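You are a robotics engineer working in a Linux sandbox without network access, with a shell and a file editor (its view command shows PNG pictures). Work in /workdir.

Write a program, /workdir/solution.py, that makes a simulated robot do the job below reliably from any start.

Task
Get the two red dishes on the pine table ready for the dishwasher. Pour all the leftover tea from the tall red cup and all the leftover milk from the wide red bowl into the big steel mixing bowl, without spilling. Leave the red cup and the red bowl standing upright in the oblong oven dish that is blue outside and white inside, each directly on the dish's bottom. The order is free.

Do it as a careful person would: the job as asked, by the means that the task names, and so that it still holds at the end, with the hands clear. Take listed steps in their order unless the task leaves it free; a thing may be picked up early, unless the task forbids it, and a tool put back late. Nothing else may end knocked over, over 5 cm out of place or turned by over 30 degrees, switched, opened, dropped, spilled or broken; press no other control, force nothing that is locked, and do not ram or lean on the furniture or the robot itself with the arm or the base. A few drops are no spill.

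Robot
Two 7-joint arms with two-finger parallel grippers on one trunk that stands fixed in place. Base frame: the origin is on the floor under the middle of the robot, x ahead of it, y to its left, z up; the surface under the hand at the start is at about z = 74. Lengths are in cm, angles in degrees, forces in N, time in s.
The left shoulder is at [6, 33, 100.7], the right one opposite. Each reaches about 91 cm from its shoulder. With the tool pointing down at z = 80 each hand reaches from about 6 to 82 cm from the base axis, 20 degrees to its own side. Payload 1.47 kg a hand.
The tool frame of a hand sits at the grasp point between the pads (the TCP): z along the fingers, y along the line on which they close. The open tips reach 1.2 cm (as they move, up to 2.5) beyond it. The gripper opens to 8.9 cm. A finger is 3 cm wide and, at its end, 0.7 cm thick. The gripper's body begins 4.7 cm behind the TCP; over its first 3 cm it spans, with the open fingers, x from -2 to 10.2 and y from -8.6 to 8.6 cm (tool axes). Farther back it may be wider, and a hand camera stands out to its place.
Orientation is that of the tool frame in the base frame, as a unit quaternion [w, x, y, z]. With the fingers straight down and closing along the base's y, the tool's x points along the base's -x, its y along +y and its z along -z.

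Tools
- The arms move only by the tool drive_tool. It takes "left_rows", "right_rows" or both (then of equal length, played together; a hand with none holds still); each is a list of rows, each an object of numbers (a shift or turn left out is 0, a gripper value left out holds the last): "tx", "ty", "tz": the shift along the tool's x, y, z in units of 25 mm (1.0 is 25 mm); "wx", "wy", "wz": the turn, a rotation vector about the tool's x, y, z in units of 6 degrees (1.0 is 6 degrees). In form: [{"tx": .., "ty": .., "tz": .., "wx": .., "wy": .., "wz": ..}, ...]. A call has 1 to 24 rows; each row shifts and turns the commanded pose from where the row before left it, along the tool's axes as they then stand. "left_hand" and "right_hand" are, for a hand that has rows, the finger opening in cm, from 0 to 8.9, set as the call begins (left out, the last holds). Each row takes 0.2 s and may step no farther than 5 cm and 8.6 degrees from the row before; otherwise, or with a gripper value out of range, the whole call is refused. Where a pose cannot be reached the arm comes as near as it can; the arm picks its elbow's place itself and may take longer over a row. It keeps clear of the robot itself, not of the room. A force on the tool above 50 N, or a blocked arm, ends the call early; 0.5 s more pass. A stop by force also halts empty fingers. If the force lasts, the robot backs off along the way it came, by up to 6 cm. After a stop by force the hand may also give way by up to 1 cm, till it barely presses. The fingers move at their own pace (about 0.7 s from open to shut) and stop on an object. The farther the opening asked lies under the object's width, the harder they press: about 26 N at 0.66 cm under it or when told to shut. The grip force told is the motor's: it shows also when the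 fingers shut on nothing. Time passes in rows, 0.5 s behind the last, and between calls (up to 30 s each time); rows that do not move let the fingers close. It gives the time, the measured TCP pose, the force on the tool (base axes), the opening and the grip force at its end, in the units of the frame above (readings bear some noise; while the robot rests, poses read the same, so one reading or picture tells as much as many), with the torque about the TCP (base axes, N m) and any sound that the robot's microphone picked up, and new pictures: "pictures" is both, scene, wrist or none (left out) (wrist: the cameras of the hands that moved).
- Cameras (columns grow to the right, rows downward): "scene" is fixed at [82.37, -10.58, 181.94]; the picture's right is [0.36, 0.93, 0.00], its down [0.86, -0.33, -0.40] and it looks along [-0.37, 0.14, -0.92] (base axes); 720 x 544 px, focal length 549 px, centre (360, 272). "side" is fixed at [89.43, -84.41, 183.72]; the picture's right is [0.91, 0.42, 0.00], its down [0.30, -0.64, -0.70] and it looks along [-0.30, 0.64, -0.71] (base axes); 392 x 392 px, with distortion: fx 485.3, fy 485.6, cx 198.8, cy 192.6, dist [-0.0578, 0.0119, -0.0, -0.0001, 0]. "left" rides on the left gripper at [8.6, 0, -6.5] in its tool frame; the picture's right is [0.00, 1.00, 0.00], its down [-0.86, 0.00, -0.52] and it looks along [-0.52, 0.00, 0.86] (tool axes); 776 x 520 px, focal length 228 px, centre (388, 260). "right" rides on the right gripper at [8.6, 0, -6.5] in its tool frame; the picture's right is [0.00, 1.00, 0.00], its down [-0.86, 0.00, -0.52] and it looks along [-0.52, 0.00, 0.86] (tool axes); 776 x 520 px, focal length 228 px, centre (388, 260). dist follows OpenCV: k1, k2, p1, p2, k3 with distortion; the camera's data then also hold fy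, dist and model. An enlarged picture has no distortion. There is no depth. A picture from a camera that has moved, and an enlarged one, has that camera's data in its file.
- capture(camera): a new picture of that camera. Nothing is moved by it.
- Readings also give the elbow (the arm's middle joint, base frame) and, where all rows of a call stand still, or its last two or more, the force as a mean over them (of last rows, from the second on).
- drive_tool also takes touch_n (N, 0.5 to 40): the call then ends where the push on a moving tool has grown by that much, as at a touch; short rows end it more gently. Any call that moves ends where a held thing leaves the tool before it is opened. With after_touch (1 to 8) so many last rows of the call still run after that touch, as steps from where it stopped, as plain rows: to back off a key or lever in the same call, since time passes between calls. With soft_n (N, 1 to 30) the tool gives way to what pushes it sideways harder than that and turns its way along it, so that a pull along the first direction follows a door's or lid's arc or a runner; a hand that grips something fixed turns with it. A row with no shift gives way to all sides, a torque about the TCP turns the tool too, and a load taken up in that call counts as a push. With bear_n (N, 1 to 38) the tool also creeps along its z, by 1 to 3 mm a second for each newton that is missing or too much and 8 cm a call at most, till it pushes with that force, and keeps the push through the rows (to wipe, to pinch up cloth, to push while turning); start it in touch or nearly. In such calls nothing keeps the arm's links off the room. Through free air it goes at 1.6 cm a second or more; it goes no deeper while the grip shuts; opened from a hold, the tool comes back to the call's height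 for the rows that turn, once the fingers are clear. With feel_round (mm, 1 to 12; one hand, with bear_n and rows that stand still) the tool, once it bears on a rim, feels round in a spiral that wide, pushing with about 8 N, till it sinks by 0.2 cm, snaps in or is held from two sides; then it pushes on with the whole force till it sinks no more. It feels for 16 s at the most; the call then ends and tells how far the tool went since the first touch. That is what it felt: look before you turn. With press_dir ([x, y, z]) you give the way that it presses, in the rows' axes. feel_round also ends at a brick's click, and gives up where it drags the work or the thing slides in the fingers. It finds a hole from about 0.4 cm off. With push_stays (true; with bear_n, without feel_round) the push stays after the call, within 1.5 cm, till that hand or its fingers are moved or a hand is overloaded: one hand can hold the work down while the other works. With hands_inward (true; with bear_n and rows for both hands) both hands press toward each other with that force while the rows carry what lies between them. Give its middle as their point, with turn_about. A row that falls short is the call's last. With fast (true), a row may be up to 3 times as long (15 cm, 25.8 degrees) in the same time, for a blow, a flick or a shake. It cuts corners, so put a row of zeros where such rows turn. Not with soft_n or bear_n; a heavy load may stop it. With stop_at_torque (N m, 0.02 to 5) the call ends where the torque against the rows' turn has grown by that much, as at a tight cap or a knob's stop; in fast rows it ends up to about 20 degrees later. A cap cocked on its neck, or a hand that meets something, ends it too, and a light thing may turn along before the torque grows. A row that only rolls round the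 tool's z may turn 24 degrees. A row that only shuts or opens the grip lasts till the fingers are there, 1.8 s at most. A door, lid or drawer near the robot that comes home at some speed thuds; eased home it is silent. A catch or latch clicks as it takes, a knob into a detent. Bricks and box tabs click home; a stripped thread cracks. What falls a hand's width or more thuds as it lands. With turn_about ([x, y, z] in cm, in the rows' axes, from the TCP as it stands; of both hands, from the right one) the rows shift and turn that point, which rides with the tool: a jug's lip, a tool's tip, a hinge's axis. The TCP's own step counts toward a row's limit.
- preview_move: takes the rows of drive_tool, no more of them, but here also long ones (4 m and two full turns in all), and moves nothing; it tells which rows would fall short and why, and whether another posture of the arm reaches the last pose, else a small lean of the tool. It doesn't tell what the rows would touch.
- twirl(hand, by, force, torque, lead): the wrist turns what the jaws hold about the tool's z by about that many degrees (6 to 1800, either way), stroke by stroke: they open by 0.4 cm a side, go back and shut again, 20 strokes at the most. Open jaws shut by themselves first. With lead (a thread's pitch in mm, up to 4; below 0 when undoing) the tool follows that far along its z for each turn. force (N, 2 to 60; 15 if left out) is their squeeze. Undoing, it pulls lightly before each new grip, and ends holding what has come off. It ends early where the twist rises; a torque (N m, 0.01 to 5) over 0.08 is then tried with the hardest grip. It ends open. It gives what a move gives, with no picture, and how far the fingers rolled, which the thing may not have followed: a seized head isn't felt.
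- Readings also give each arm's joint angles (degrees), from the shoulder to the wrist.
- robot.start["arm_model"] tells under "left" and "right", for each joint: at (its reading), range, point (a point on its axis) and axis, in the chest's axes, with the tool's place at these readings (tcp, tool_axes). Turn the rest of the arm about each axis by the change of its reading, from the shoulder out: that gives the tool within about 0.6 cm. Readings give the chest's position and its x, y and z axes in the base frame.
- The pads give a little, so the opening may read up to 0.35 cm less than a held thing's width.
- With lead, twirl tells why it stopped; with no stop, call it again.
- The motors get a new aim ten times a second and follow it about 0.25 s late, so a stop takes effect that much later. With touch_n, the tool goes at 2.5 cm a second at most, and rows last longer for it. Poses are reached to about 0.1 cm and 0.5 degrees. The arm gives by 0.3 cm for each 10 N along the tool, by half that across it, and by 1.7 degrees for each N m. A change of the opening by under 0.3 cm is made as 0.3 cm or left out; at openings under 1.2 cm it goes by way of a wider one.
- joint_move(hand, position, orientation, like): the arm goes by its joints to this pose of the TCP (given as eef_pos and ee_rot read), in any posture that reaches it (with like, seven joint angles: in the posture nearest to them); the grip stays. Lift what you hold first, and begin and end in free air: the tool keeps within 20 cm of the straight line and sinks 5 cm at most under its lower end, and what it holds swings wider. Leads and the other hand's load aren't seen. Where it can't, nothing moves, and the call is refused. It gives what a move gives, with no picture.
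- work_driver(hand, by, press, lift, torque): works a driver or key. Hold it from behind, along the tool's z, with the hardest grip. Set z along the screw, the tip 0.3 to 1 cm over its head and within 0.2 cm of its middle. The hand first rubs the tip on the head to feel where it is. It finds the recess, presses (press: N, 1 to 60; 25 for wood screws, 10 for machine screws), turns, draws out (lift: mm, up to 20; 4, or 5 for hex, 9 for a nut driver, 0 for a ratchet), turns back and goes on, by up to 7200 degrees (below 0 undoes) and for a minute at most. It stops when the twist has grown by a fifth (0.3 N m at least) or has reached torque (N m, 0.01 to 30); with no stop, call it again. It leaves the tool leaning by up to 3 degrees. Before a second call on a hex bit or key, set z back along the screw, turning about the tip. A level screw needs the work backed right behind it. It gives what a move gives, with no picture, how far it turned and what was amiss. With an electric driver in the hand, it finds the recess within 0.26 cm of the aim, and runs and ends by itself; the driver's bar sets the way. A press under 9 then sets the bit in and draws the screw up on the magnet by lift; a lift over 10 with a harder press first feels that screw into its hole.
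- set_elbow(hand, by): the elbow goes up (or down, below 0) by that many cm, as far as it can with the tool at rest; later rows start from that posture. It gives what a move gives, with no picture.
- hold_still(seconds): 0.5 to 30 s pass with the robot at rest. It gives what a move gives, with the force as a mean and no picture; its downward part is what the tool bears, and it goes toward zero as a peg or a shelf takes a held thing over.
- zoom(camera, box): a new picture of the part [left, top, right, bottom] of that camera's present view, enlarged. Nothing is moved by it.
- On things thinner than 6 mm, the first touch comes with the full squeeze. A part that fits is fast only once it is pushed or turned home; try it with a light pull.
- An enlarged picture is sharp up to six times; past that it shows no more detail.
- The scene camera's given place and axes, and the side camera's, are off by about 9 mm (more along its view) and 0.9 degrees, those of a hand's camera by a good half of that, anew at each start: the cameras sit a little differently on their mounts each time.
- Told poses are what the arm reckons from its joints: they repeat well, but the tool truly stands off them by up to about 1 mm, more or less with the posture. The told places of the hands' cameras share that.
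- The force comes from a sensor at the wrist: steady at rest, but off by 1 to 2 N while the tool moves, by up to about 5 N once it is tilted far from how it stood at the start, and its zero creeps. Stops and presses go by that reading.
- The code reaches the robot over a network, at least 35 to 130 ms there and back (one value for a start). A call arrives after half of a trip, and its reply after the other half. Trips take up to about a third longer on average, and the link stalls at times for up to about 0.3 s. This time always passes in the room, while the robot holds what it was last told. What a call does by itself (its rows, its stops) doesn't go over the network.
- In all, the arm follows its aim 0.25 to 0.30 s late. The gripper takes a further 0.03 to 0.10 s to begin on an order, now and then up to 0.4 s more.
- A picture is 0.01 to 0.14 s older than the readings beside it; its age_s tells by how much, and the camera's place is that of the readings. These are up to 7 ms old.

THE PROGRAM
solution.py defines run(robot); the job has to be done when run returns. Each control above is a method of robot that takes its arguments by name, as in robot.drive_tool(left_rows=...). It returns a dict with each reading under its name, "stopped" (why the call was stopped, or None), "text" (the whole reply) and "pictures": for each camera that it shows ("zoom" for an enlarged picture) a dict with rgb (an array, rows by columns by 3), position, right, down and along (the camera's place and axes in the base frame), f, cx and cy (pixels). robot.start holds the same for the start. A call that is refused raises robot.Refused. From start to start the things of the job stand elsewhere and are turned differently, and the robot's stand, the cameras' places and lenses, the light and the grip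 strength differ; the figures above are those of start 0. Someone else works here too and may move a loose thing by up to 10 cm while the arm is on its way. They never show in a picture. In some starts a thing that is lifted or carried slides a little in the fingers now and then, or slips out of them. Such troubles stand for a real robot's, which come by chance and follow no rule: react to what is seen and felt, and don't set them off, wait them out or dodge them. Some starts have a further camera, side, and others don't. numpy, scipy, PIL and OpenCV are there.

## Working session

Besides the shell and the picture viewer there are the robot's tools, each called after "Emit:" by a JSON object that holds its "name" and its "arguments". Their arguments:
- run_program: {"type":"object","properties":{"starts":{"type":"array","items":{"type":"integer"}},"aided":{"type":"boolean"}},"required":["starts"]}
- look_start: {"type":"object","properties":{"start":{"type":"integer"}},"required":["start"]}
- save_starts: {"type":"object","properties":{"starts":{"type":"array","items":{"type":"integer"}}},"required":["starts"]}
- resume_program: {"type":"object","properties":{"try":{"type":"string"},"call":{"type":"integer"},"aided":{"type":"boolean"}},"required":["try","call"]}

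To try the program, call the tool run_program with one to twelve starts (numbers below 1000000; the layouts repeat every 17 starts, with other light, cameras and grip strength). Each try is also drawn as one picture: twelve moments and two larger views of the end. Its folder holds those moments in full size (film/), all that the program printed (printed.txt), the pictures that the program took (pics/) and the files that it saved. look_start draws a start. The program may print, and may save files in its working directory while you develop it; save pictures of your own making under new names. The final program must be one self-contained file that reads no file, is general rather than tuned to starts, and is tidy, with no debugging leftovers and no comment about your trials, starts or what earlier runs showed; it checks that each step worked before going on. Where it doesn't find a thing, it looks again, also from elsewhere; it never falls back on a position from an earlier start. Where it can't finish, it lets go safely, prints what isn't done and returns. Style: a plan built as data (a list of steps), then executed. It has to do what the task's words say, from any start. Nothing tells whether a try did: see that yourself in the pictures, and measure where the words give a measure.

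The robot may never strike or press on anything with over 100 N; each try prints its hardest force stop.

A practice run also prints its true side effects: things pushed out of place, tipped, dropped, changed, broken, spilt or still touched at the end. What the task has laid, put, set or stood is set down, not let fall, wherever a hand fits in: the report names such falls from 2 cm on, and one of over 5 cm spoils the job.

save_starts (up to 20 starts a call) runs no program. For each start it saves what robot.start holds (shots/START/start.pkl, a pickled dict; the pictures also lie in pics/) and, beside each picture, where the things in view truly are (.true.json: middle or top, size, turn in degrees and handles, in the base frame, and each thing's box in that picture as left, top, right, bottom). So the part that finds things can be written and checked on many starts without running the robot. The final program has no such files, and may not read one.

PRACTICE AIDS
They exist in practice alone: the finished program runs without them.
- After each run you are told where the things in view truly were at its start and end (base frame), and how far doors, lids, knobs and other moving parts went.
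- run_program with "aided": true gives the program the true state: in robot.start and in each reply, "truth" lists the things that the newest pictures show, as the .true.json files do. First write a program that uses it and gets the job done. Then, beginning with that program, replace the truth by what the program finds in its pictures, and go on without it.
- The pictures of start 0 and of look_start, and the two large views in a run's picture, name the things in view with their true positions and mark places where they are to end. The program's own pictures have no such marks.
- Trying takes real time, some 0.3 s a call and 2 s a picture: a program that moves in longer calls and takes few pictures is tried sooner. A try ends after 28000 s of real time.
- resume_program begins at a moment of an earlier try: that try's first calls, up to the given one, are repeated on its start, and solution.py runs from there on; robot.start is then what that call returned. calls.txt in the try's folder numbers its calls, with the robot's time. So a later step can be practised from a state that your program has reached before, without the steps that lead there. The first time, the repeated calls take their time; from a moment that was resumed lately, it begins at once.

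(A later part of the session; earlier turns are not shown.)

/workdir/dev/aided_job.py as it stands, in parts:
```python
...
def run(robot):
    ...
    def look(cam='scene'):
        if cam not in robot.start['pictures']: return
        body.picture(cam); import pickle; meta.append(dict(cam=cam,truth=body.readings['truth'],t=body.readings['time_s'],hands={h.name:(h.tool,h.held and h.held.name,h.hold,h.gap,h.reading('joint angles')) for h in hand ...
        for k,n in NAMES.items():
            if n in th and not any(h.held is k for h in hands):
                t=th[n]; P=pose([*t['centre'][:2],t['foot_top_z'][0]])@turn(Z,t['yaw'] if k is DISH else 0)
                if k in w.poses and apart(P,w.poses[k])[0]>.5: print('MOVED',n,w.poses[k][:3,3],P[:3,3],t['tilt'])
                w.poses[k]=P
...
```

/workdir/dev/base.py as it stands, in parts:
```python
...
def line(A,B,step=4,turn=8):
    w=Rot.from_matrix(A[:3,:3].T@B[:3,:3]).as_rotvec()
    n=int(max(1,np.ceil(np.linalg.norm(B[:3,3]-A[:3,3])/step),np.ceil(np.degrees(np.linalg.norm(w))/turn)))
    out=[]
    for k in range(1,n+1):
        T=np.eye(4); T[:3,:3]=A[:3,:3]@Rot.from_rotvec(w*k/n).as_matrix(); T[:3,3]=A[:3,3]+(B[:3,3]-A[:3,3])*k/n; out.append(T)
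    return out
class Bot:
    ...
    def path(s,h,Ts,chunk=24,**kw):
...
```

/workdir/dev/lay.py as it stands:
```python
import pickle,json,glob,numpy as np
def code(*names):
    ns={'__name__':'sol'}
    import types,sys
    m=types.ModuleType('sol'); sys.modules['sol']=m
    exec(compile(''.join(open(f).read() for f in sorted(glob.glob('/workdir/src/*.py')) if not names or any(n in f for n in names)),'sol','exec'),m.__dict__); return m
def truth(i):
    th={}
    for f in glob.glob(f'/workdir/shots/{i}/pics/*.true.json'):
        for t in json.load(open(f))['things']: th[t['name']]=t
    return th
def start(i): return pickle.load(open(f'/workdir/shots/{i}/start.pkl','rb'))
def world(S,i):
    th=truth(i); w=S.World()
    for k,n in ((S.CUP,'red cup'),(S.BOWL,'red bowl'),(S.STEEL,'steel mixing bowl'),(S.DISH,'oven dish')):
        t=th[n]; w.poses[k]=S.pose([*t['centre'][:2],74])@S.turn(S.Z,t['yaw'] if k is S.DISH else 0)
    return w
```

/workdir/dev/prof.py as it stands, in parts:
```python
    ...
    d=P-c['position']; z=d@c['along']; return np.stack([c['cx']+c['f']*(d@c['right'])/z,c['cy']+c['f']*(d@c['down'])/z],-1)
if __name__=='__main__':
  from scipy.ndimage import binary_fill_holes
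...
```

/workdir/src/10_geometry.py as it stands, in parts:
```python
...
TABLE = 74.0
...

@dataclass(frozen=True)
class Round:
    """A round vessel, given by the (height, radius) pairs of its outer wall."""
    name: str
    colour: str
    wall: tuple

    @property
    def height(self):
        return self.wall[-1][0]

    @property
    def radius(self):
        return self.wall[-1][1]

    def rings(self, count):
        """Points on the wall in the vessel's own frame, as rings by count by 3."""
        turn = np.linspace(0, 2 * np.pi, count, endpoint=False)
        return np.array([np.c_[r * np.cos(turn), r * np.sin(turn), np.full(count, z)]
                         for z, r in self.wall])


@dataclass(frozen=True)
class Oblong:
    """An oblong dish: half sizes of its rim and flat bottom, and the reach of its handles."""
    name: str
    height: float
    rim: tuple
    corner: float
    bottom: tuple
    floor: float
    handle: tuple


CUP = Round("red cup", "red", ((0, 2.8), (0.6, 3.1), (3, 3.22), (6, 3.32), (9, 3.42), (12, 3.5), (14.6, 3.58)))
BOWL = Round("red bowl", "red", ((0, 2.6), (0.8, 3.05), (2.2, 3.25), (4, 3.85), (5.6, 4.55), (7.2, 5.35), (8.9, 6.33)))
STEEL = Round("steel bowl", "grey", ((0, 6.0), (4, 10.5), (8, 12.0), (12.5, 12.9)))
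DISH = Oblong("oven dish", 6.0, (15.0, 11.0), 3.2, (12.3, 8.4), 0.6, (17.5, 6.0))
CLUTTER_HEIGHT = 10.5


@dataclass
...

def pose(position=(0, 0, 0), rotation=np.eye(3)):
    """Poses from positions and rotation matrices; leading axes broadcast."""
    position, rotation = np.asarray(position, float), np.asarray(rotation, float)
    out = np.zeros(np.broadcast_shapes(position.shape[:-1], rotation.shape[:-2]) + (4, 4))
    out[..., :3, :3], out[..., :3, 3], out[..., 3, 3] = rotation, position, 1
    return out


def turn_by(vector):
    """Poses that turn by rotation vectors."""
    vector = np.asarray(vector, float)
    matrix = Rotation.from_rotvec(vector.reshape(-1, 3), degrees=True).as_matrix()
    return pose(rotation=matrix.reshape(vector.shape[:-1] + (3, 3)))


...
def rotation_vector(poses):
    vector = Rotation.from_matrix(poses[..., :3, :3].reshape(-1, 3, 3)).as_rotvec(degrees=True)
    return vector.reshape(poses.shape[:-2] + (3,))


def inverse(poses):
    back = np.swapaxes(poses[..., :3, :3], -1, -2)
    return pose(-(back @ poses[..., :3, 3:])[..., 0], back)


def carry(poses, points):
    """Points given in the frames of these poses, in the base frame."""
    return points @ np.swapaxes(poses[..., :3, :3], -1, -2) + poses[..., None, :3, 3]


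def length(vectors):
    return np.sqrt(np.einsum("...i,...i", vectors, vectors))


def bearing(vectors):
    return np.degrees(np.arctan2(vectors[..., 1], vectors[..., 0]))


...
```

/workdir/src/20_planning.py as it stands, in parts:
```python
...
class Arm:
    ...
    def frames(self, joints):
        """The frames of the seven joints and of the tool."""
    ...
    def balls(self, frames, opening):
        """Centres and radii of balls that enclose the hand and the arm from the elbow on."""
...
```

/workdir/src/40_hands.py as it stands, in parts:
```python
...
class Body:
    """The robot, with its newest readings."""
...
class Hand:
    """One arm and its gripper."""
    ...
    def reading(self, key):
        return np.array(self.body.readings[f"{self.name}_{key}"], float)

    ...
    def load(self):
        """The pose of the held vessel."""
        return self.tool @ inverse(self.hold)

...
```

View /workdir/pics/v.png

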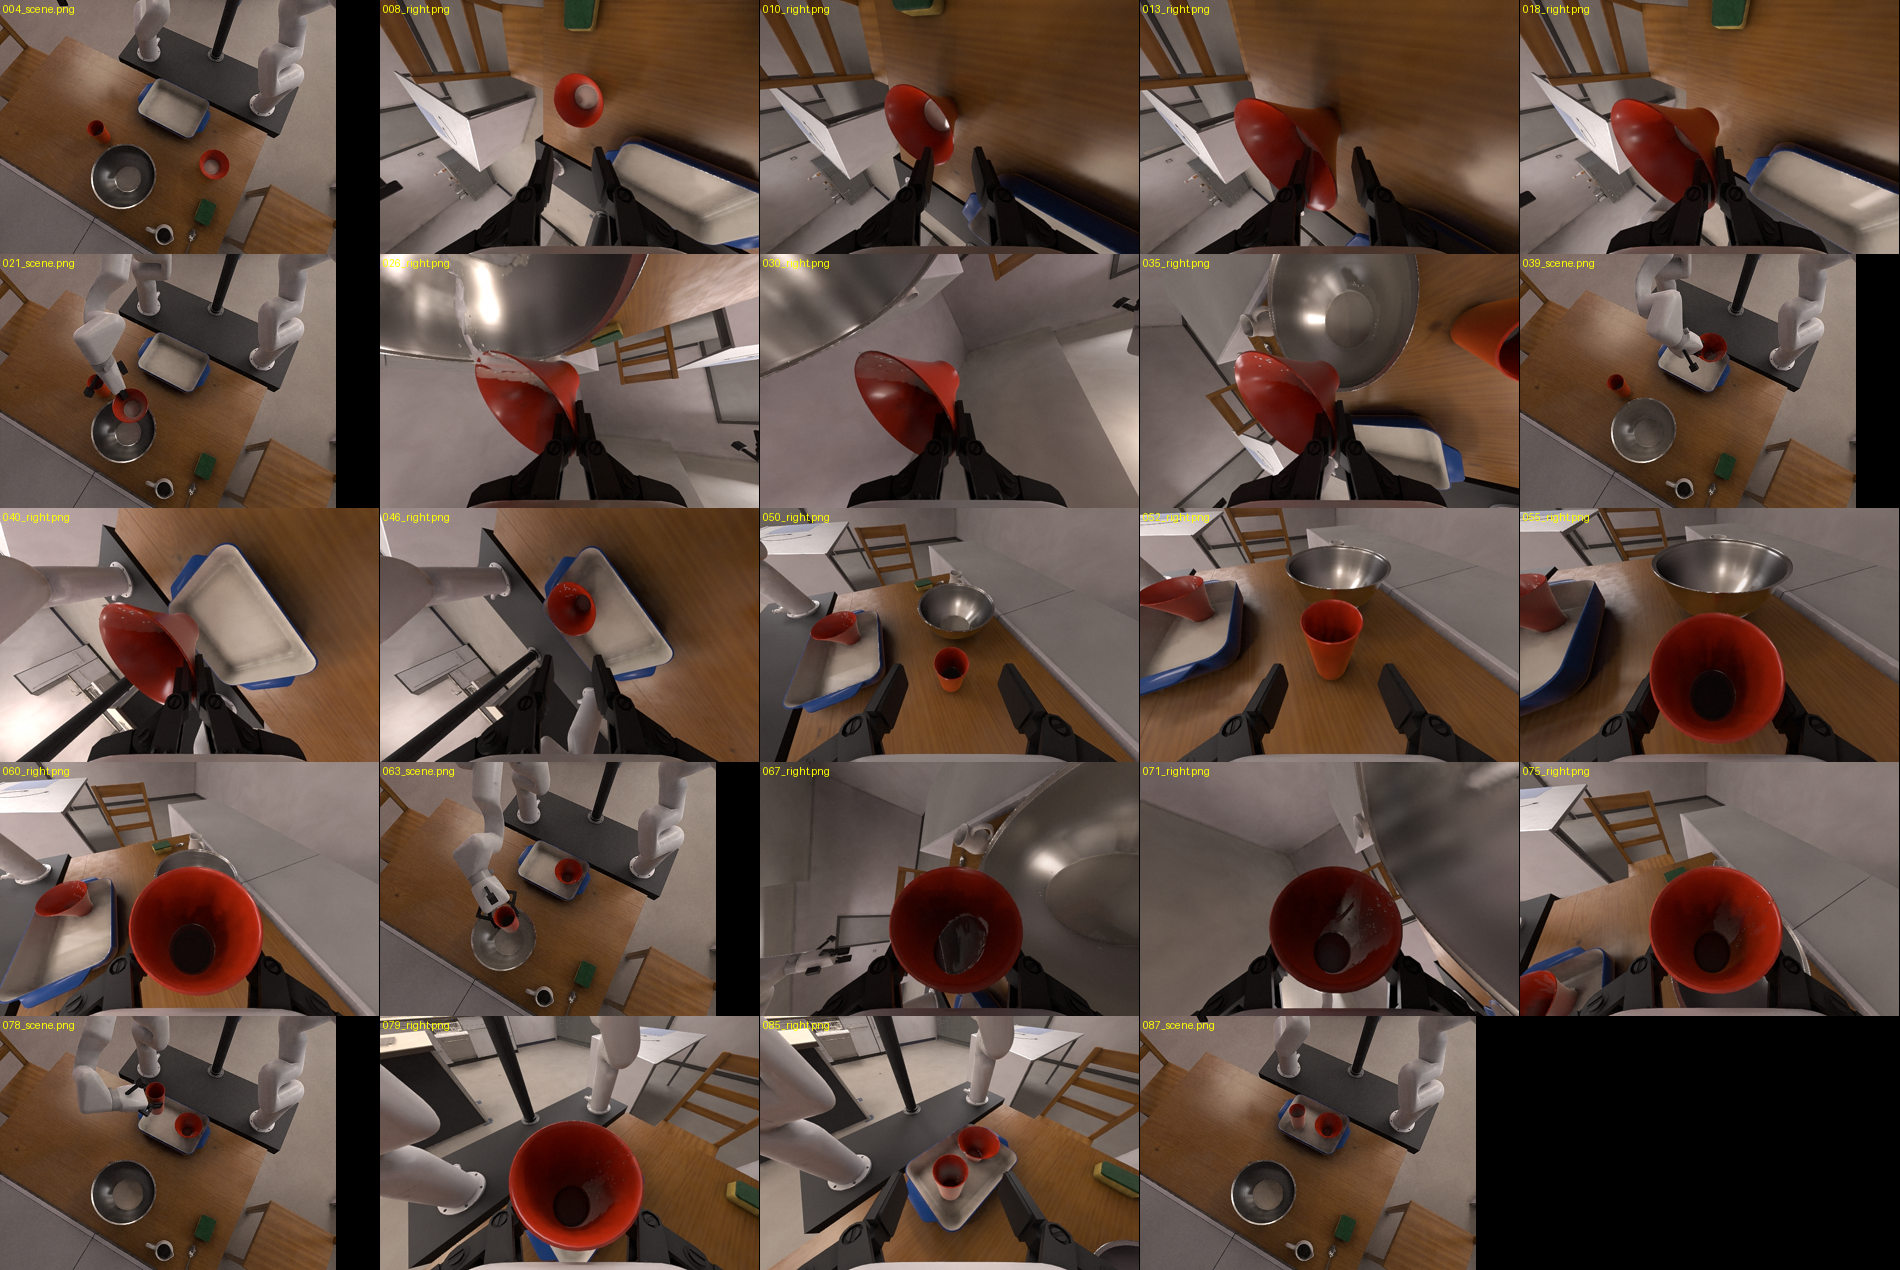

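```bash
cd /workdir && python dev/col.py 2>/dev/null | tail -27
```

```text
19 ['scene', 'right', 'left', 'side'] [ 76.01 -24.81 184.  ] (544, 720, 3) 227.7 (520, 776, 3) [array([ 49.7, -21.7]), array([62. ,  6.4]), array([ 74., -27.]), array([31.8,  3.7])] False
20 ['scene', 'right', 'left', 'side'] [ 36.93 -26.49 190.65] (544, 720, 3) 227.7 (520, 776, 3) [array([ 34.1, -40.5]), array([63.2,  0.8]), array([ 71.5, -26.6]), array([34.5,  7.9])] False
21 ['scene', 'right', 'left', 'side'] [ 52.87 -26.68 183.74] (544, 720, 3) 227.7 (520, 776, 3) [array([ 55.3, -42.8]), array([63.5,  3.1]), array([ 70. , -19.7]), array([36.9,  1.1])] False
scene wood(3) spread white(3) cup(3) bowl(3) blue(3)
[[  0.35  -0.77  80.64   0.04   0.03  -0.21 130.1    0.23  -1.31  11.98   0.43  -0.81  67.11  -0.81  -0.29  22.63]
 [  0.37  -0.68  85.73   0.05   0.05  -0.12 135.51   0.43  -0.89  15.26   0.79  -0.71  86.34  -0.59  -0.11  28.96]
 [  0.42  -0.57  94.89   0.07   0.09  -0.08 153.95   0.92  -0.27  32.85   1.25  -0.53 103.03  -0.31   0.51  42.18]
 [  0.47  -0.48 106.09   0.09   0.13  -0.01 175.97   1.37  -0.03  85.32   1.46  -0.43 119.24   0.19   0.65  95.05]
 [  0.51  -0.4  139.78   0.21   0.18   0.02 219.88   2.11   0.09 144.59   1.53  -0.37 135.71   0.27   0.71 190.19]]
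wood-white [[ 0.29  0.31  0.33  0.34  0.36]
 [-0.64 -0.58 -0.49 -0.41 -0.39]]
left wood(3) spread white(3) cup(3) bowl(3) blue(3)
[[  0.32  -0.75  71.63   0.05  -0.02  -0.16 126.     1.25  -1.38 102.77   0.76  -0.65  80.83  -0.78   0.21  22.11]
 [  0.39  -0.72  89.98   0.06   0.04  -0.11 140.6    1.34  -1.21 115.56   1.01  -0.54 110.99  -0.73   0.53  25.55]
 [  0.43  -0.66 100.29   0.11   0.08  -0.07 163.32   1.41  -1.05 135.72   1.2   -0.38 127.62  -0.67   0.65  31.16]
 [  0.47  -0.59 116.23   0.71   0.11  -0.03 178.7    1.46  -0.87 156.87   1.34  -0.28 149.04  -0.38   0.7   42.39]
 [  0.49  -0.5  124.79   0.82   0.14   0.04 213.32   1.48  -0.72 177.03   1.42  -0.18 164.04  -0.13   0.76  64.77]]
wood-white [[ 0.34  0.34  0.35  0.36  0.36]
 [-0.64 -0.62 -0.59 -0.55 -0.54]]
right wood(3) spread white(3) cup(3) bowl(3) blue(3)
[[  0.38  -1.05  71.33   0.04   0.02  -0.32 136.39   0.11  -1.46  15.03   0.5   -0.67  61.42  -0.8    0.25  19.45]
 [  0.4   -0.76  87.29   0.06   0.05  -0.11 143.74   0.39  -1.15  28.02   0.87  -0.59  87.67  -0.75   0.55  24.63]
 [  0.43  -0.67  99.17   0.11   0.09  -0.08 162.53   1.34  -0.98 137.22   1.22  -0.41 115.86  -0.65   0.65  29.46]
 [  0.49  -0.6  116.45   0.57   0.13  -0.02 191.92   1.44  -0.08 165.96   1.37  -0.25 139.31  -0.46   0.7   37.16]
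 [  0.5   -0.56 138.13   0.68   0.15   0.01 204.64   1.5   -0.02 181.24   1.4   -0.06 165.68  -0.17   0.74  84.02]]
wood-white [[ 0.34  0.34  0.35  0.36  0.38]
 [-0.73 -0.64 -0.59 -0.57 -0.54]]
```

```bash
cd /workdir && cat > src/30_vision.py <<'EOF'
# ---------------------------------------------------------------- seeing

def ramp(value, low, high):
    return np.clip((value - low) / (high - low), 0, 1)


def grid(*axes):
    return np.stack(np.meshgrid(*axes, indexing="ij"), -1).reshape(-1, len(axes))


def nudge(steps):
    """Poses from (shift, rotation vector) rows."""
    return pose(steps[..., :3]) @ turn_by(steps[..., 3:])


TABLETOP = grid(np.arange(16, 100, 1.5), np.arange(-66, 66, 1.5), [TABLE])
FINGER = loop([(1.5, 5.33, -2.5), (1.5, 5.3, -0.7), (1.5, 5.2, -0.45), (1.5, 5.22, 1.03), (1.5, 4.64, 1.03),
               (1.3, 4.44, 0.97), (-1.3, 4.44, 0.97), (-1.3, 4.44, -2.3)], 60)


@dataclass
class Camera:
    """What is learnt about a camera: how the wood looks to it, and how it stands off its told place."""
    name: str
    wood: np.ndarray = None
    askew: np.ndarray = field(default_factory=pose)
    shift: np.ndarray = field(default_factory=lambda: np.zeros(3))


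class Picture:
    """A picture, split into layers that tell how much each pixel is of one colour."""

    def __init__(self, camera, data):
        self.camera = camera
        self.told = pose(data["position"], np.array([data["right"], data["down"], data["along"]]).T)
        self.focus, self.centre = np.array([data["f"], data.get("fy", data["f"])]), np.array([data["cx"], data["cy"]]) - 0.5
        rgb = np.asarray(data["rgb"], np.float32)
        if "dist" in data:
            lens = np.r_[np.c_[np.diag(self.focus), self.centre], [Z]]
            rgb = cv2.undistort(rgb, lens, np.asarray(data["dist"], float))
        red, green, blue = np.moveaxis(np.log(cv2.GaussianBlur(rgb, (0, 0), 0.8) + 3), -1, 0)
        tones = np.dstack([red - green, blue - green, green])
        if camera.wood is None:
            seen = self.sample(tones, self.project(TABLETOP)[0])
            seen = seen[seen[:, 0] - seen[:, 1] > 0.65]
            camera.wood = np.median(seen, 0) if len(seen) else None
        redder, bluer, lighter = np.moveaxis(tones - camera.wood, -1, 0)
        grey = ramp(bluer - redder, 0.3, 0.65) * ramp(bluer - redder, 1.7, 1.2)
        self.layers = {"red": ramp(redder, 0.15, 0.55), "grey": grey, "white": grey * ramp(lighter, -0.4, 0.2),
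                       "black": ramp(np.maximum(red, green) - camera.wood[2], 0.0, -0.9),
                       "wood": ramp(np.hypot(redder, bluer), 0.45, 0.3)}
        self.hidden = np.zeros(rgb.shape[:2], np.float32)

    @property
    def place(self):
        return pose(self.camera.shift) @ self.told @ self.camera.askew

    def project(self, points):
        """The pixels of points, and how many pixels a centimetre makes there."""
        place = self.place
        local = (points - place[:3, 3]) @ place[:3, :3]
        scale = 1 / np.maximum(local[..., 2:], 0.01)
        return local[..., :2] * scale * self.focus + self.centre, scale[..., 0] * self.focus[0]

    @staticmethod
    def sample(image, pixels):
        """The image's values at these pixels; NaN outside it."""
        size = np.array(image.shape[1::-1])
        column, row = np.moveaxis(np.clip(np.rint(pixels), 0, size - 1).astype(int), -1, 0)
        values = image[row, column].astype(float)
        values[((pixels < 0) | (pixels > size - 1)).any(-1)] = np.nan
        return values

    def hide(self, centres, radii):
        """Leave out what these balls cover."""
        pixels, scale = self.project(centres)
        for pixel, size in zip(pixels, radii * scale):
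            if size < self.focus[0] / 2:
                cv2.circle(self.hidden, np.rint(pixel).astype(int).tolist(), int(size) + 1, float("nan"), -1)

    def outline(self, rings):
        """Pixels, outward normals and scales of stacked rings, and which of their points outline the stack."""
        pixels, scale = self.project(rings)
        normals = (np.roll(pixels, -1, -2) - np.roll(pixels, 1, -2))[..., ::-1] * (1, -1)
        sense = np.sign((normals * (pixels - pixels.mean(-2, keepdims=True))).sum((-1, -2), keepdims=True))
        normals *= sense / (length(normals)[..., None] + 1e-9)
        farthest = np.einsum("...kjc,...mjc->...kmj", normals, pixels).max(-2)
        return pixels, normals, scale, farthest <= (normals * pixels).sum(-1) + 1e-6

    def edges(self, colour, pixels, normals, widths, samples):
        """How far the colour's edge lies along each normal and how clear it is; NaN where it can't be seen."""
        steps = np.linspace(-2, 2, samples)
        spots = pixels[..., None, :] + normals[..., None, :] * (widths[..., None] * steps)[..., None]
        drops = -np.diff(self.sample(self.layers[colour] + self.hidden, spots))
        middles = (steps[1:] + steps[:-1]) / 2
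        drops *= np.exp(-middles ** 2 / 2)
        pulls = np.maximum(drops, 0) + 1e-9
        return widths * (pulls @ middles) / pulls.sum(-1), drops.sum(-1)

    def support(self, colour, rings, width, samples=13):
        """How well edges bear out the outline of these rings, from 0 to 1. Half of it may be out of sight."""
        pixels, normals, scale, outer = self.outline(rings)
        clear = self.edges(colour, pixels, normals, np.maximum(width * scale, 2.0), samples)[1]
        seen = outer & np.isfinite(clear)
        return np.where(seen, clear, 0).sum((-1, -2)) / np.maximum(seen.sum((-1, -2)), outer.sum((-1, -2)) / 2)

    def fit(self, colour, frame, rings, spread, width):
        """Move the frame, within about the spread, till the rings that ride in it lie on the colour's edges."""
        step, trials = np.zeros(6), np.r_[np.zeros((1, 6)), np.eye(6) * 1e-3]
        spread = np.array(spread, float)
        for window in np.geomspace(width, 0.05, 12):
            moved = carry(frame @ nudge(step + trials), rings.reshape(-1, 3)).reshape((7,) + rings.shape)
            pixels, normals, scale, outer = self.outline(moved[0])
            widths = np.maximum(window * scale, 2.0)
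            offsets, clear = self.edges(colour, pixels, normals, widths, 17)
            use = outer & (clear > 0.1)
            slopes = ((self.project(moved[1:])[0] - pixels) * normals).sum(-1)[:, use].T / 1e-3 * spread
            weights = clear[use] ** 2 / widths[use] ** 2 / (1 + (offsets / widths * 2)[use] ** 2)
            wanted = offsets[use] + slopes @ (step / np.maximum(spread, 1e-9))
            step = spread * np.linalg.solve(slopes.T * weights @ slopes + np.eye(6), slopes.T * weights @ wanted)
        return frame @ nudge(step)

    def match(self, colour, frames, rings, spread, width):
        """The best of these frames for the rings, refined, and its support."""
        def placed(at):
            return carry(at, rings.reshape(-1, 3)).reshape(at.shape[:-2] + rings.shape)

        rough = np.concatenate([self.support(colour, placed(part), width / 3, 2)
                                for part in np.array_split(frames, len(frames) // 2000 + 1)])
        fits = np.array([self.fit(colour, frame, rings, spread, width) for frame in frames[np.argsort(-rough)[:5]]])
        supports = self.support(colour, placed(fits), 0.15)
        return fits[supports.argmax()], supports.max()
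EOF
python - <<'EOF'
s=open('src/10_geometry.py').read()
s=s.replace('''@dataclass(frozen=True)
class Round:''','''def loop(corners, count):
    """Evenly spaced points round a closed line."""
    corners = np.array([*corners, corners[0]], float)
    along = np.r_[0, np.linalg.norm(np.diff(corners, axis=0), axis=1).cumsum()]
    spots = np.linspace(0, along[-1], count, endpoint=False)
    return np.stack([np.interp(spots, along, values) for values in corners.T], -1)


@dataclass(frozen=True)
class Round:''')
s=s.replace('''                         for z, r in self.wall])
''','''                         for z, r in self.wall])

    @property
    def outline(self):
        """The rings at which its colour ends; the outside of steel only mirrors the table."""
        return self.rings(48)[[1, -1] if self.colour == "red" else [-1]]
''')
s=s.replace('''    name: str
    height: float
    rim''','''    name: str
    colour: str
    height: float
    rim''')
s=s.replace('''    handle: tuple

''','''    handle: tuple

    @property
    def outline(self):
        turn = np.radians(np.arange(5, 360, 10))
        out = np.c_[np.cos(turn), np.sin(turn)]
        edge = np.sign(out) * np.subtract(self.rim, self.corner) + self.corner * out
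        return loop(np.c_[edge, np.full(len(edge), self.height)], 48)[None]

''',1)
s=s.replace('Oblong("oven dish", 6.0','Oblong("oven dish", "white", 6.0')
open('src/10_geometry.py','w').write(s)
EOF
cat > dev/v1.py <<'EOF'
import sys,time; sys.path.insert(0,'dev')
from lay import *
from PIL import Image
import cv2
S=code('10_','20_','30_')
rows=[]
for i,cam in [(a.split(':')) for a in sys.argv[1:]]:
    st=start(int(i)); p=S.Picture(S.Camera(cam),st['pictures'][cam])
    L=p.layers; ims=[st['pictures'][cam]['rgb'],(np.dstack([L['red'],L['wood']*.4,L['grey']])*255).astype(np.uint8),(np.dstack([L['black'],L['white'],L['white']])*255).astype(np.uint8)]
    rows.append(np.hstack([cv2.resize(a,(560,400),interpolation=cv2.INTER_AREA) for a in ims]))
Image.fromarray(np.vstack(rows)).save('pics/v.png')
EOF
python dev/v1.py 3:scene 9:left 12:right
```

```text
(no output)
```

View /workdir/pics/v.png

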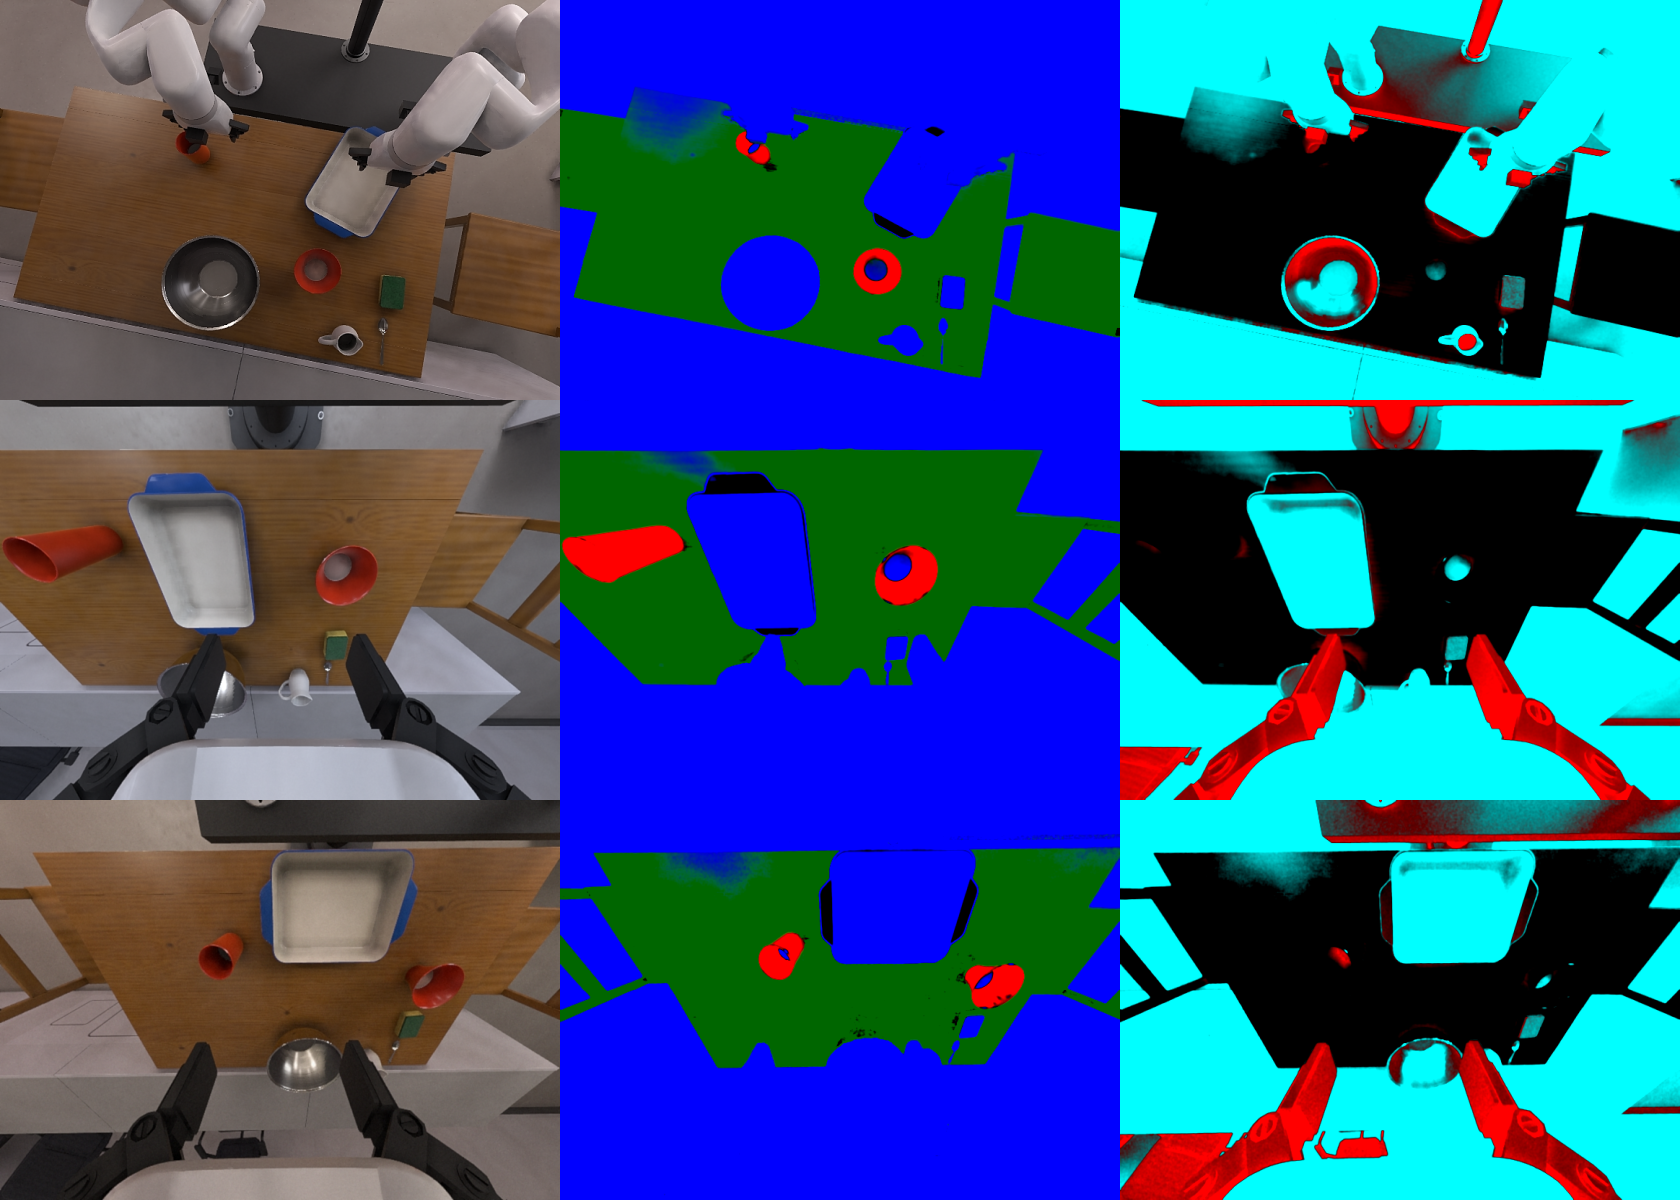

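```bash
cd /workdir && sed -i 's/camera.wood\[2\], 0.0, -0.9)/camera.wood[2], 0.2, -0.5)/' src/30_vision.py && cat >> src/30_vision.py <<'EOF'

    def find(self, thing, around=None, reach=0.0):
        """The pose and support of a thing that stands within reach of a pose, or anywhere on the table."""
        if around is None:
            frames = pose(TABLETOP)
        else:
            span = np.arange(-reach, reach + 0.1, 1.0)
            frames = pose(grid(span, span, [0])) @ around
        if thing is DISH and (around is None or reach):
            frames = (frames[:, None] @ turn(Z, np.arange(-90, 90, 10))).reshape(-1, 4, 4)
            frames = frames[self.sample(self.layers["white"], self.project(frames[:, :3, 3] + 3 * Z)[0]) != 0]
        return self.match(thing.colour, frames, thing.outline, (3, 3, 0, 0, 0, 10 * (thing is DISH)), 1.0)

    def learn_mount(self, tool):
        """Tell from the wide open fingers how a hand's camera sits on its mount."""
        fingers = np.array([FINGER, FINGER * (1, -1, 1)])[:, None]
        fingers = carry(inverse(self.place) @ tool, fingers.reshape(-1, 3)).reshape(fingers.shape)
        span = np.linspace(-1.2, 1.2, 9)
        moved, support = self.match("black", pose(grid(span, span, span)), fingers, (0.5,) * 6, 0.3)
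        self.camera.askew = self.camera.askew @ inverse(moved)
        return support
EOF
cat > dev/v2.py <<'EOF'
import sys,time; sys.path.insert(0,'dev')
from lay import *
from scipy.spatial.transform import Rotation
np.set_printoptions(suppress=True,linewidth=200,precision=2)
S=code('10_','20_','30_','40_')
class R: pass
res={}
for i in range(int(sys.argv[1]),int(sys.argv[2])):
    st=start(i); w=world(S,i); r=R(); r.start=st; body=S.Body(r); hands={h:S.Hand(body,h) for h in('left','right')}
    for cam in st['pictures']:
        p=S.Picture(S.Camera(cam),st['pictures'][cam]); line=f'{i} {cam:5}'
        if cam in hands:
            s=p.learn_mount(hands[cam].tool); line+=f' mount {s:.2f} {p.camera.askew[:3,3]}'
            res.setdefault((cam,'mount'),[]).append((i,s,*p.camera.askew[:3,3],*S.rotation_vector(p.camera.askew)))
        for h in hands.values():
            if h.name!=cam: p.hide(*h.arm.balls(h.arm.frames(h.reading('joint angles')),h.gap))
        for k in w.poses:
            t=time.time(); P,s=p.find(k); d=(P-w.poses[k])[:2,3]; a=(S.bearing(P[:3,0])-S.bearing(w.poses[k][:3,0])+90)%180-90
            res.setdefault((cam,k.name),[]).append((i,s,*d,a,time.time()-t))
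pickle.dump(res,open(f'/tmp/v2_{sys.argv[1]}.pkl','wb'))
EOF
cat > dev/v2s.py <<'EOF'
import pickle,glob,numpy as np
np.set_printoptions(suppress=True,linewidth=200,precision=2)
res={}
for f in sorted(glob.glob('/tmp/v2_*.pkl')):
    for k,v in pickle.load(open(f,'rb')).items(): res.setdefault(k,[]).extend(v)
for k,v in sorted(res.items()):
    v=np.array(v)
    if k[1]=='mount': print(k,'support',np.percentile(v[:,1],[0,10,50,100]),'mean',v[:,2:].mean(0),'std',v[:,2:].std(0)); continue
    e=np.hypot(v[:,2],v[:,3]); ok=e<6
    print(k,ok.sum(),'/',len(v),'sup',np.percentile(v[ok,1],[0,10,50,100]),'mean',v[ok,2:5].mean(0),'std',v[ok,2:5].std(0),'max %.1f t %.2f'%(e[ok].max(),v[:,5].mean()),'false',[(int(a),round(float(b),2)) for a,b in v[~ok,:2]])
EOF
export OMP_NUM_THREADS=1; time (python dev/v2.py 0 18 & python dev/v2.py 18 37; wait); python dev/v2s.py
```

```text
Traceback (most recent call last):
  File "/workdir/dev/v2.py", line 13, in <module>
    s=p.learn_mount(hands[cam].tool); line+=f' mount {s:.2f} {p.camera.askew[:3,3]}'
  File "sol", line 654, in learn_mount
  File "sol", line 633, in match
  File "sol", line 615, in fit
ValueError: operands could not be broadcast together with remapped shapes [original->remapped]: (2,4,4)->(2,newaxis,newaxis) (7,4,4)->(7,newaxis,newaxis)  and requested shape (4,4)
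Traceback (most recent call last):
  File "/workdir/dev/v2.py", line 13, in <module>
    s=p.learn_mount(hands[cam].tool); line+=f' mount {s:.2f} {p.camera.askew[:3,3]}'
  File "sol", line 654, in learn_mount
  File "sol", line 633, in match
  File "sol", line 615, in fit
ValueError: operands could not be broadcast together with remapped shapes [original->remapped]: (2,4,4)->(2,newaxis,newaxis) (7,4,4)->(7,newaxis,newaxis)  and requested shape (4,4)

real	0m3.325s
user	0m5.534s
sys	0m0.858s
```

```bash
cd /workdir && python - <<'EOF'
s=open('src/30_vision.py').read()
old=s[s.index("        def placed(at):"):s.index("    def find(self")]
new='''        rough = np.concatenate([self.support(colour, part, rings, width / 3, 2)
                                for part in np.array_split(frames, len(frames) // 2000 + 1)])
        fits = np.array([self.fit(colour, frame, rings, spread, width) for frame in frames[np.argsort(-rough)[:5]]])
        supports = self.support(colour, fits, rings, 0.15, 13)
        return fits[supports.argmax()], supports.max()

'''
s=s.replace(old,new)
old=s[s.index("    def support(self"):s.index("    def fit(self")]
new='''    def support(self, colour, frames, rings, width, samples):
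        """How well edges bear out the rings in each frame, from 0 to 1. Half of them may be out of sight."""
        pixels, normals, scale, outer = self.outline(carry_all(frames, rings))
        clear = self.edges(colour, pixels, normals, np.maximum(width * scale, 2.0), samples)[1]
        clear, outer = clear.reshape(len(frames), -1), outer.reshape(len(frames), -1)
        seen = outer & np.isfinite(clear)
        return np.where(seen, clear, 0).sum(1) / np.maximum(seen.sum(1), outer.sum(1) / 2)

'''
s=s.replace(old,new)
s=s.replace("carry(frame @ nudge(step + trials), rings.reshape(-1, 3)).reshape((7,) + rings.shape)","carry_all(frame @ nudge(step + trials), rings)")
s=s.replace('''        fingers = np.array([FINGER, FINGER * (1, -1, 1)])[:, None]
        fingers = carry(inverse(self.place) @ tool, fingers.reshape(-1, 3)).reshape(fingers.shape)
''','''        fingers = carry_all(inverse(self.place) @ tool, np.array([[FINGER], [FINGER * (1, -1, 1)]]))
''')
s=s.replace('''TABLETOP =''','''def carry_all(poses, points):
    """An array of points of any shape, carried by each of the poses."""
    return carry(poses, points.reshape(-1, 3)).reshape(poses.shape[:-2] + points.shape)


TABLETOP =''')
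open('src/30_vision.py','w').write(s)
EOF
export OMP_NUM_THREADS=1; time (python dev/v2.py 0 18 & python dev/v2.py 18 37; wait); python dev/v2s.py
```

```text
('left', 'mount') support [-0.    0.    0.06  0.4 ] mean [ 0.04 -0.33 -0.27  0.   -0.01  0.  ] std [1.01 0.98 0.92 0.01 0.02 0.01]
('left', 'oven dish') 19 / 37 sup [0.5  0.54 0.7  0.82] mean [-0.8   0.45 -0.06] std [ 1.85  1.22 29.12] max 5.7 t 0.83 false [(0, 0.56), (2, 0.6), (6, 0.62), (8, 0.5), (10, 0.58), (11, 0.46), (12, 0.66), (14, 0.5), (15, 0.63), (16, 0.61), (18, 0.57), (21, 0.63), (22, 0.61), (25, 0.58), (27, 0.53), (32, 0.55), (34, 0.59), (35, 0.57)]
('left', 'red bowl') 37 / 37 sup [0.55 0.63 0.8  0.9 ] mean [-0.95 -0.    0.  ] std [1.22 1.08 0.  ] max 3.2 t 0.30 false []
('left', 'red cup') 37 / 37 sup [0.5  0.58 0.84 0.94] mean [-0.61  0.25  0.  ] std [1.43 1.73 0.  ] max 4.8 t 0.31 false []
('left', 'steel bowl') 29 / 37 sup [0.27 0.29 0.37 0.57] mean [-0.77  0.13  0.  ] std [1.34 1.21 0.  ] max 3.8 t 0.19 false [(8, 0.23), (9, 0.29), (14, 0.26), (16, 0.22), (24, 0.29), (25, 0.22), (30, 0.23), (31, 0.28)]
('right', 'mount') support [-0.01  0.    0.04  0.21] mean [-0.16 -0.34 -0.06  0.   -0.01  0.  ] std [0.94 0.98 0.92 0.01 0.03 0.01]
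('right', 'oven dish') 33 / 37 sup [0.45 0.5  0.71 0.94] mean [-0.58 -0.07  2.71] std [ 1.03  1.12 15.35] max 4.7 t 0.90 false [(17, 0.46), (23, 0.48), (24, 0.53), (26, 0.46)]
('right', 'red bowl') 37 / 37 sup [0.56 0.63 0.76 0.94] mean [-0.75 -0.52  0.  ] std [1.14 1.47 0.  ] max 4.4 t 0.32 false []
('right', 'red cup') 34 / 37 sup [0.43 0.72 0.86 0.93] mean [-0.28  0.03  0.  ] std [1.18 1.07 0.  ] max 2.5 t 0.31 false [(11, 0.89), (22, 0.5), (28, 0.89)]
('right', 'steel bowl') 28 / 37 sup [0.3  0.37 0.42 0.5 ] mean [-0.57 -0.08  0.  ] std [1.22 1.09 0.  ] max 3.0 t 0.20 false [(9, 0.39), (13, 0.4), (14, 0.25), (17, 0.33), (22, 0.37), (26, 0.37), (27, 0.24), (30, 0.39), (31, 0.23)]
('scene', 'oven dish') 37 / 37 sup [0.51 0.69 0.82 0.94] mean [-0.16  0.37  0.02] std [1.31 1.   0.56] max 3.1 t 0.97 false []
('scene', 'red bowl') 37 / 37 sup [0.62 0.74 0.85 0.96] mean [0.15 0.28 0.  ] std [1.3  0.95 0.  ] max 3.4 t 0.31 false []
('scene', 'red cup') 37 / 37 sup [0.68 0.74 0.84 0.92] mean [-0.05  0.18  0.  ] std [1.24 0.93 0.  ] max 3.2 t 0.32 false []
('scene', 'steel bowl') 37 / 37 sup [0.51 0.58 0.78 0.97] mean [0.03 0.23 0.  ] std [1.25 0.87 0.  ] max 3.5 t 0.20 false []
('side', 'oven dish') 35 / 37 sup [0.52 0.58 0.69 0.85] mean [-0.48  0.32 -0.31] std [1.35 1.06 2.3 ] max 5.7 t 0.97 false [(11, 0.49), (32, 0.66)]
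('side', 'red bowl') 37 / 37 sup [0.6  0.71 0.91 0.95] mean [-0.12  0.02  0.  ] std [1.03 1.19 0.  ] max 2.7 t 0.26 false []
('side', 'red cup') 37 / 37 sup [0.73 0.84 0.92 0.95] mean [-0.21  0.26  0.  ] std [0.99 0.93 0.  ] max 3.0 t 0.26 false []
('side', 'steel bowl') 37 / 37 sup [0.56 0.62 0.82 0.94] mean [-0.12  0.23  0.  ] std [0.91 0.89 0.  ] max 2.3 t 0.15 false []
real	2m17.579s
user	4m25.775s
sys	0m1.203s
```

```bash
cd /workdir && python - <<'EOF'
s=open('src/30_vision.py').read()
s=s.replace('''"black", pose(grid(span, span, span)), fingers''','''"black", self.place @ pose(grid(span, span, span)), fingers''')
s=s.replace('''self.camera.askew @ inverse(moved)''','''self.camera.askew @ inverse(moved) @ self.place''')
s=s.replace('''            frames = frames[self.sample(self.layers["white"], self.project(frames[:, :3, 3] + 3 * Z)[0]) != 0]
''','''            handles = carry(frames, np.outer((1, -1), X) * (DISH.handle[0] - 1.2) + DISH.height * Z)
            blue = self.sample(self.layers["blue"], self.project(handles)[0])
            frames = frames[np.argsort(-np.nansum(blue, 1))[:2000]]
''')
s=s.replace('''                       "wood": ramp''','''                       "blue": ramp(bluer - redder, 1.2, 1.7), "wood": ramp''')
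open('src/30_vision.py','w').write(s)
EOF
export OMP_NUM_THREADS=1; time (python dev/v2.py 0 18 & python dev/v2.py 18 37; wait); python dev/v2s.py
```

```text
('left', 'mount') support [0.62 0.66 0.72 0.77] mean [ 0.02  0.11 -0.2  -0.02 -0.01  0.02] std [0.29 0.27 0.63 0.08 0.13 0.18]
('left', 'oven dish') 37 / 37 sup [0.44 0.51 0.71 0.9 ] mean [-0.01 -0.17  0.05] std [0.28 0.2  0.5 ] max 0.7 t 0.14 false []
('left', 'red bowl') 37 / 37 sup [0.76 0.77 0.81 0.89] mean [-0.38 -0.02  0.  ] std [0.29 0.26 0.  ] max 1.2 t 0.23 false []
('left', 'red cup') 37 / 37 sup [0.8  0.84 0.89 0.94] mean [-0.13  0.04  0.  ] std [0.34 0.4  0.  ] max 1.0 t 0.24 false []
('left', 'steel bowl') 32 / 37 sup [0.27 0.29 0.39 0.58] mean [-0.42  0.04  0.  ] std [0.29 0.35 0.  ] max 1.1 t 0.15 false [(8, 0.24), (14, 0.28), (25, 0.23), (30, 0.23), (31, 0.28)]
('right', 'mount') support [0.65 0.7  0.74 0.77] mean [-0.   -0.06  0.02 -0.01 -0.02 -0.  ] std [0.36 0.33 0.52 0.06 0.13 0.19]
('right', 'oven dish') 37 / 37 sup [0.51 0.58 0.71 0.95] mean [-0.07  0.11  0.16] std [0.29 0.18 0.54] max 0.9 t 0.14 false []
('right', 'red bowl') 37 / 37 sup [0.57 0.68 0.82 0.94] mean [-0.42 -0.24  0.  ] std [0.41 0.35 0.  ] max 1.5 t 0.24 false []
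('right', 'red cup') 33 / 37 sup [0.71 0.83 0.9  0.93] mean [-0.04  0.06  0.  ] std [0.31 0.15 0.  ] max 0.9 t 0.24 false [(11, 0.89), (22, 0.47), (27, 0.44), (28, 0.89)]
('right', 'steel bowl') 29 / 37 sup [0.36 0.38 0.43 0.53] mean [-0.41  0.03  0.  ] std [0.39 0.19 0.  ] max 1.2 t 0.14 false [(9, 0.38), (14, 0.22), (17, 0.37), (22, 0.37), (27, 0.29), (29, 0.25), (30, 0.38), (31, 0.25)]
('scene', 'oven dish') 37 / 37 sup [0.51 0.69 0.83 0.94] mean [-0.16  0.36  0.02] std [1.31 0.99 0.59] max 3.1 t 0.14 false []
('scene', 'red bowl') 37 / 37 sup [0.62 0.74 0.85 0.96] mean [0.15 0.28 0.  ] std [1.3  0.95 0.  ] max 3.4 t 0.23 false []
('scene', 'red cup') 37 / 37 sup [0.68 0.74 0.84 0.92] mean [-0.05  0.18  0.  ] std [1.24 0.93 0.  ] max 3.2 t 0.23 false []
('scene', 'steel bowl') 37 / 37 sup [0.51 0.58 0.78 0.97] mean [0.03 0.23 0.  ] std [1.25 0.87 0.  ] max 3.5 t 0.15 false []
('side', 'oven dish') 37 / 37 sup [0.37 0.58 0.69 0.85] mean [-0.59  0.3  -0.43] std [1.48 1.04 2.48] max 5.7 t 0.12 false []
('side', 'red bowl') 37 / 37 sup [0.6  0.71 0.91 0.95] mean [-0.12  0.02  0.  ] std [1.03 1.19 0.  ] max 2.7 t 0.21 false []
('side', 'red cup') 37 / 37 sup [0.73 0.84 0.92 0.95] mean [-0.21  0.26  0.  ] std [0.99 0.93 0.  ] max 3.0 t 0.21 false []
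('side', 'steel bowl') 37 / 37 sup [0.56 0.62 0.82 0.94] mean [-0.12  0.23  0.  ] std [0.91 0.89 0.  ] max 2.3 t 0.12 false []
real	1m3.360s
user	2m0.521s
sys	0m1.341s
```

```bash
cd /workdir && cat > dev/v3.py <<'EOF'
import sys,time; sys.path.insert(0,'dev')
from lay import *
from PIL import Image
import cv2
np.set_printoptions(suppress=True,linewidth=200,precision=2)
S=code('10_','20_','30_','40_')
class R: pass
def draw(im,p,rings,col):
    px,n,sc,o=p.outline(rings)
    for q,k in zip(px.reshape(-1,2),o.ravel()):
        if k and np.abs(q).max()<3000: cv2.circle(im,(int(q[0]*4),int(q[1]*4)),5,col,-1,cv2.LINE_AA,2)
if __name__=='__main__':
  ims=[]
  for i,cam in [(a.split(':')) for a in sys.argv[1:]]:
    st=start(int(i)); w=world(S,int(i)); r=R(); r.start=st; body=S.Body(r); hands={h:S.Hand(body,h) for h in('left','right')}
    p=S.Picture(S.Camera(cam),st['pictures'][cam]); im=st['pictures'][cam]['rgb'].copy()
    if cam in hands: p.learn_mount(hands[cam].tool); draw(im,p,S.carry_all(hands[cam].tool,np.array([[S.FINGER],[S.FINGER*(1,-1,1)]])),(255,255,0))
    for h in hands.values():
        if h.name!=cam: p.hide(*h.arm.balls(h.arm.frames(h.reading('joint angles')),h.gap))
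    im[np.isnan(p.hidden)]//=2
    for k in w.poses:
        P,s=p.find(k); draw(im,p,S.carry_all(P,k.outline),(0,255,0)); print(i,cam,k.name,s,P[:2,3],w.poses[k][:2,3])
    ims.append(cv2.resize(im,(776,520)))
  Image.fromarray(np.hstack(ims)).save('pics/v.png')
EOF
python dev/v3.py 11:right 22:right
```

```text
11 right red cup 0.8875751379979558 [63.54 29.12] [ 75.7 -33.2]
11 right red bowl 0.9373306570556433 [63.34 28.66] [64.4 29. ]
11 right steel bowl 0.37717934247906976 [ 80.33 -11.57] [ 81.3 -11.7]
11 right oven dish 0.9486736870053581 [42.97 -3.68] [43.2 -4.4]
22 right red cup 0.4706907921130206 [56.54  6.97] [ 64.6 -40.9]
22 right red bowl 0.7869083927020183 [56.51  6.74] [56.7  7.9]
22 right steel bowl 0.37203924590302634 [ 23.69 -10.25] [ 70.  -18.4]
22 right oven dish 0.8937091637063875 [28.22  0.42] [27.9  0.6]
```

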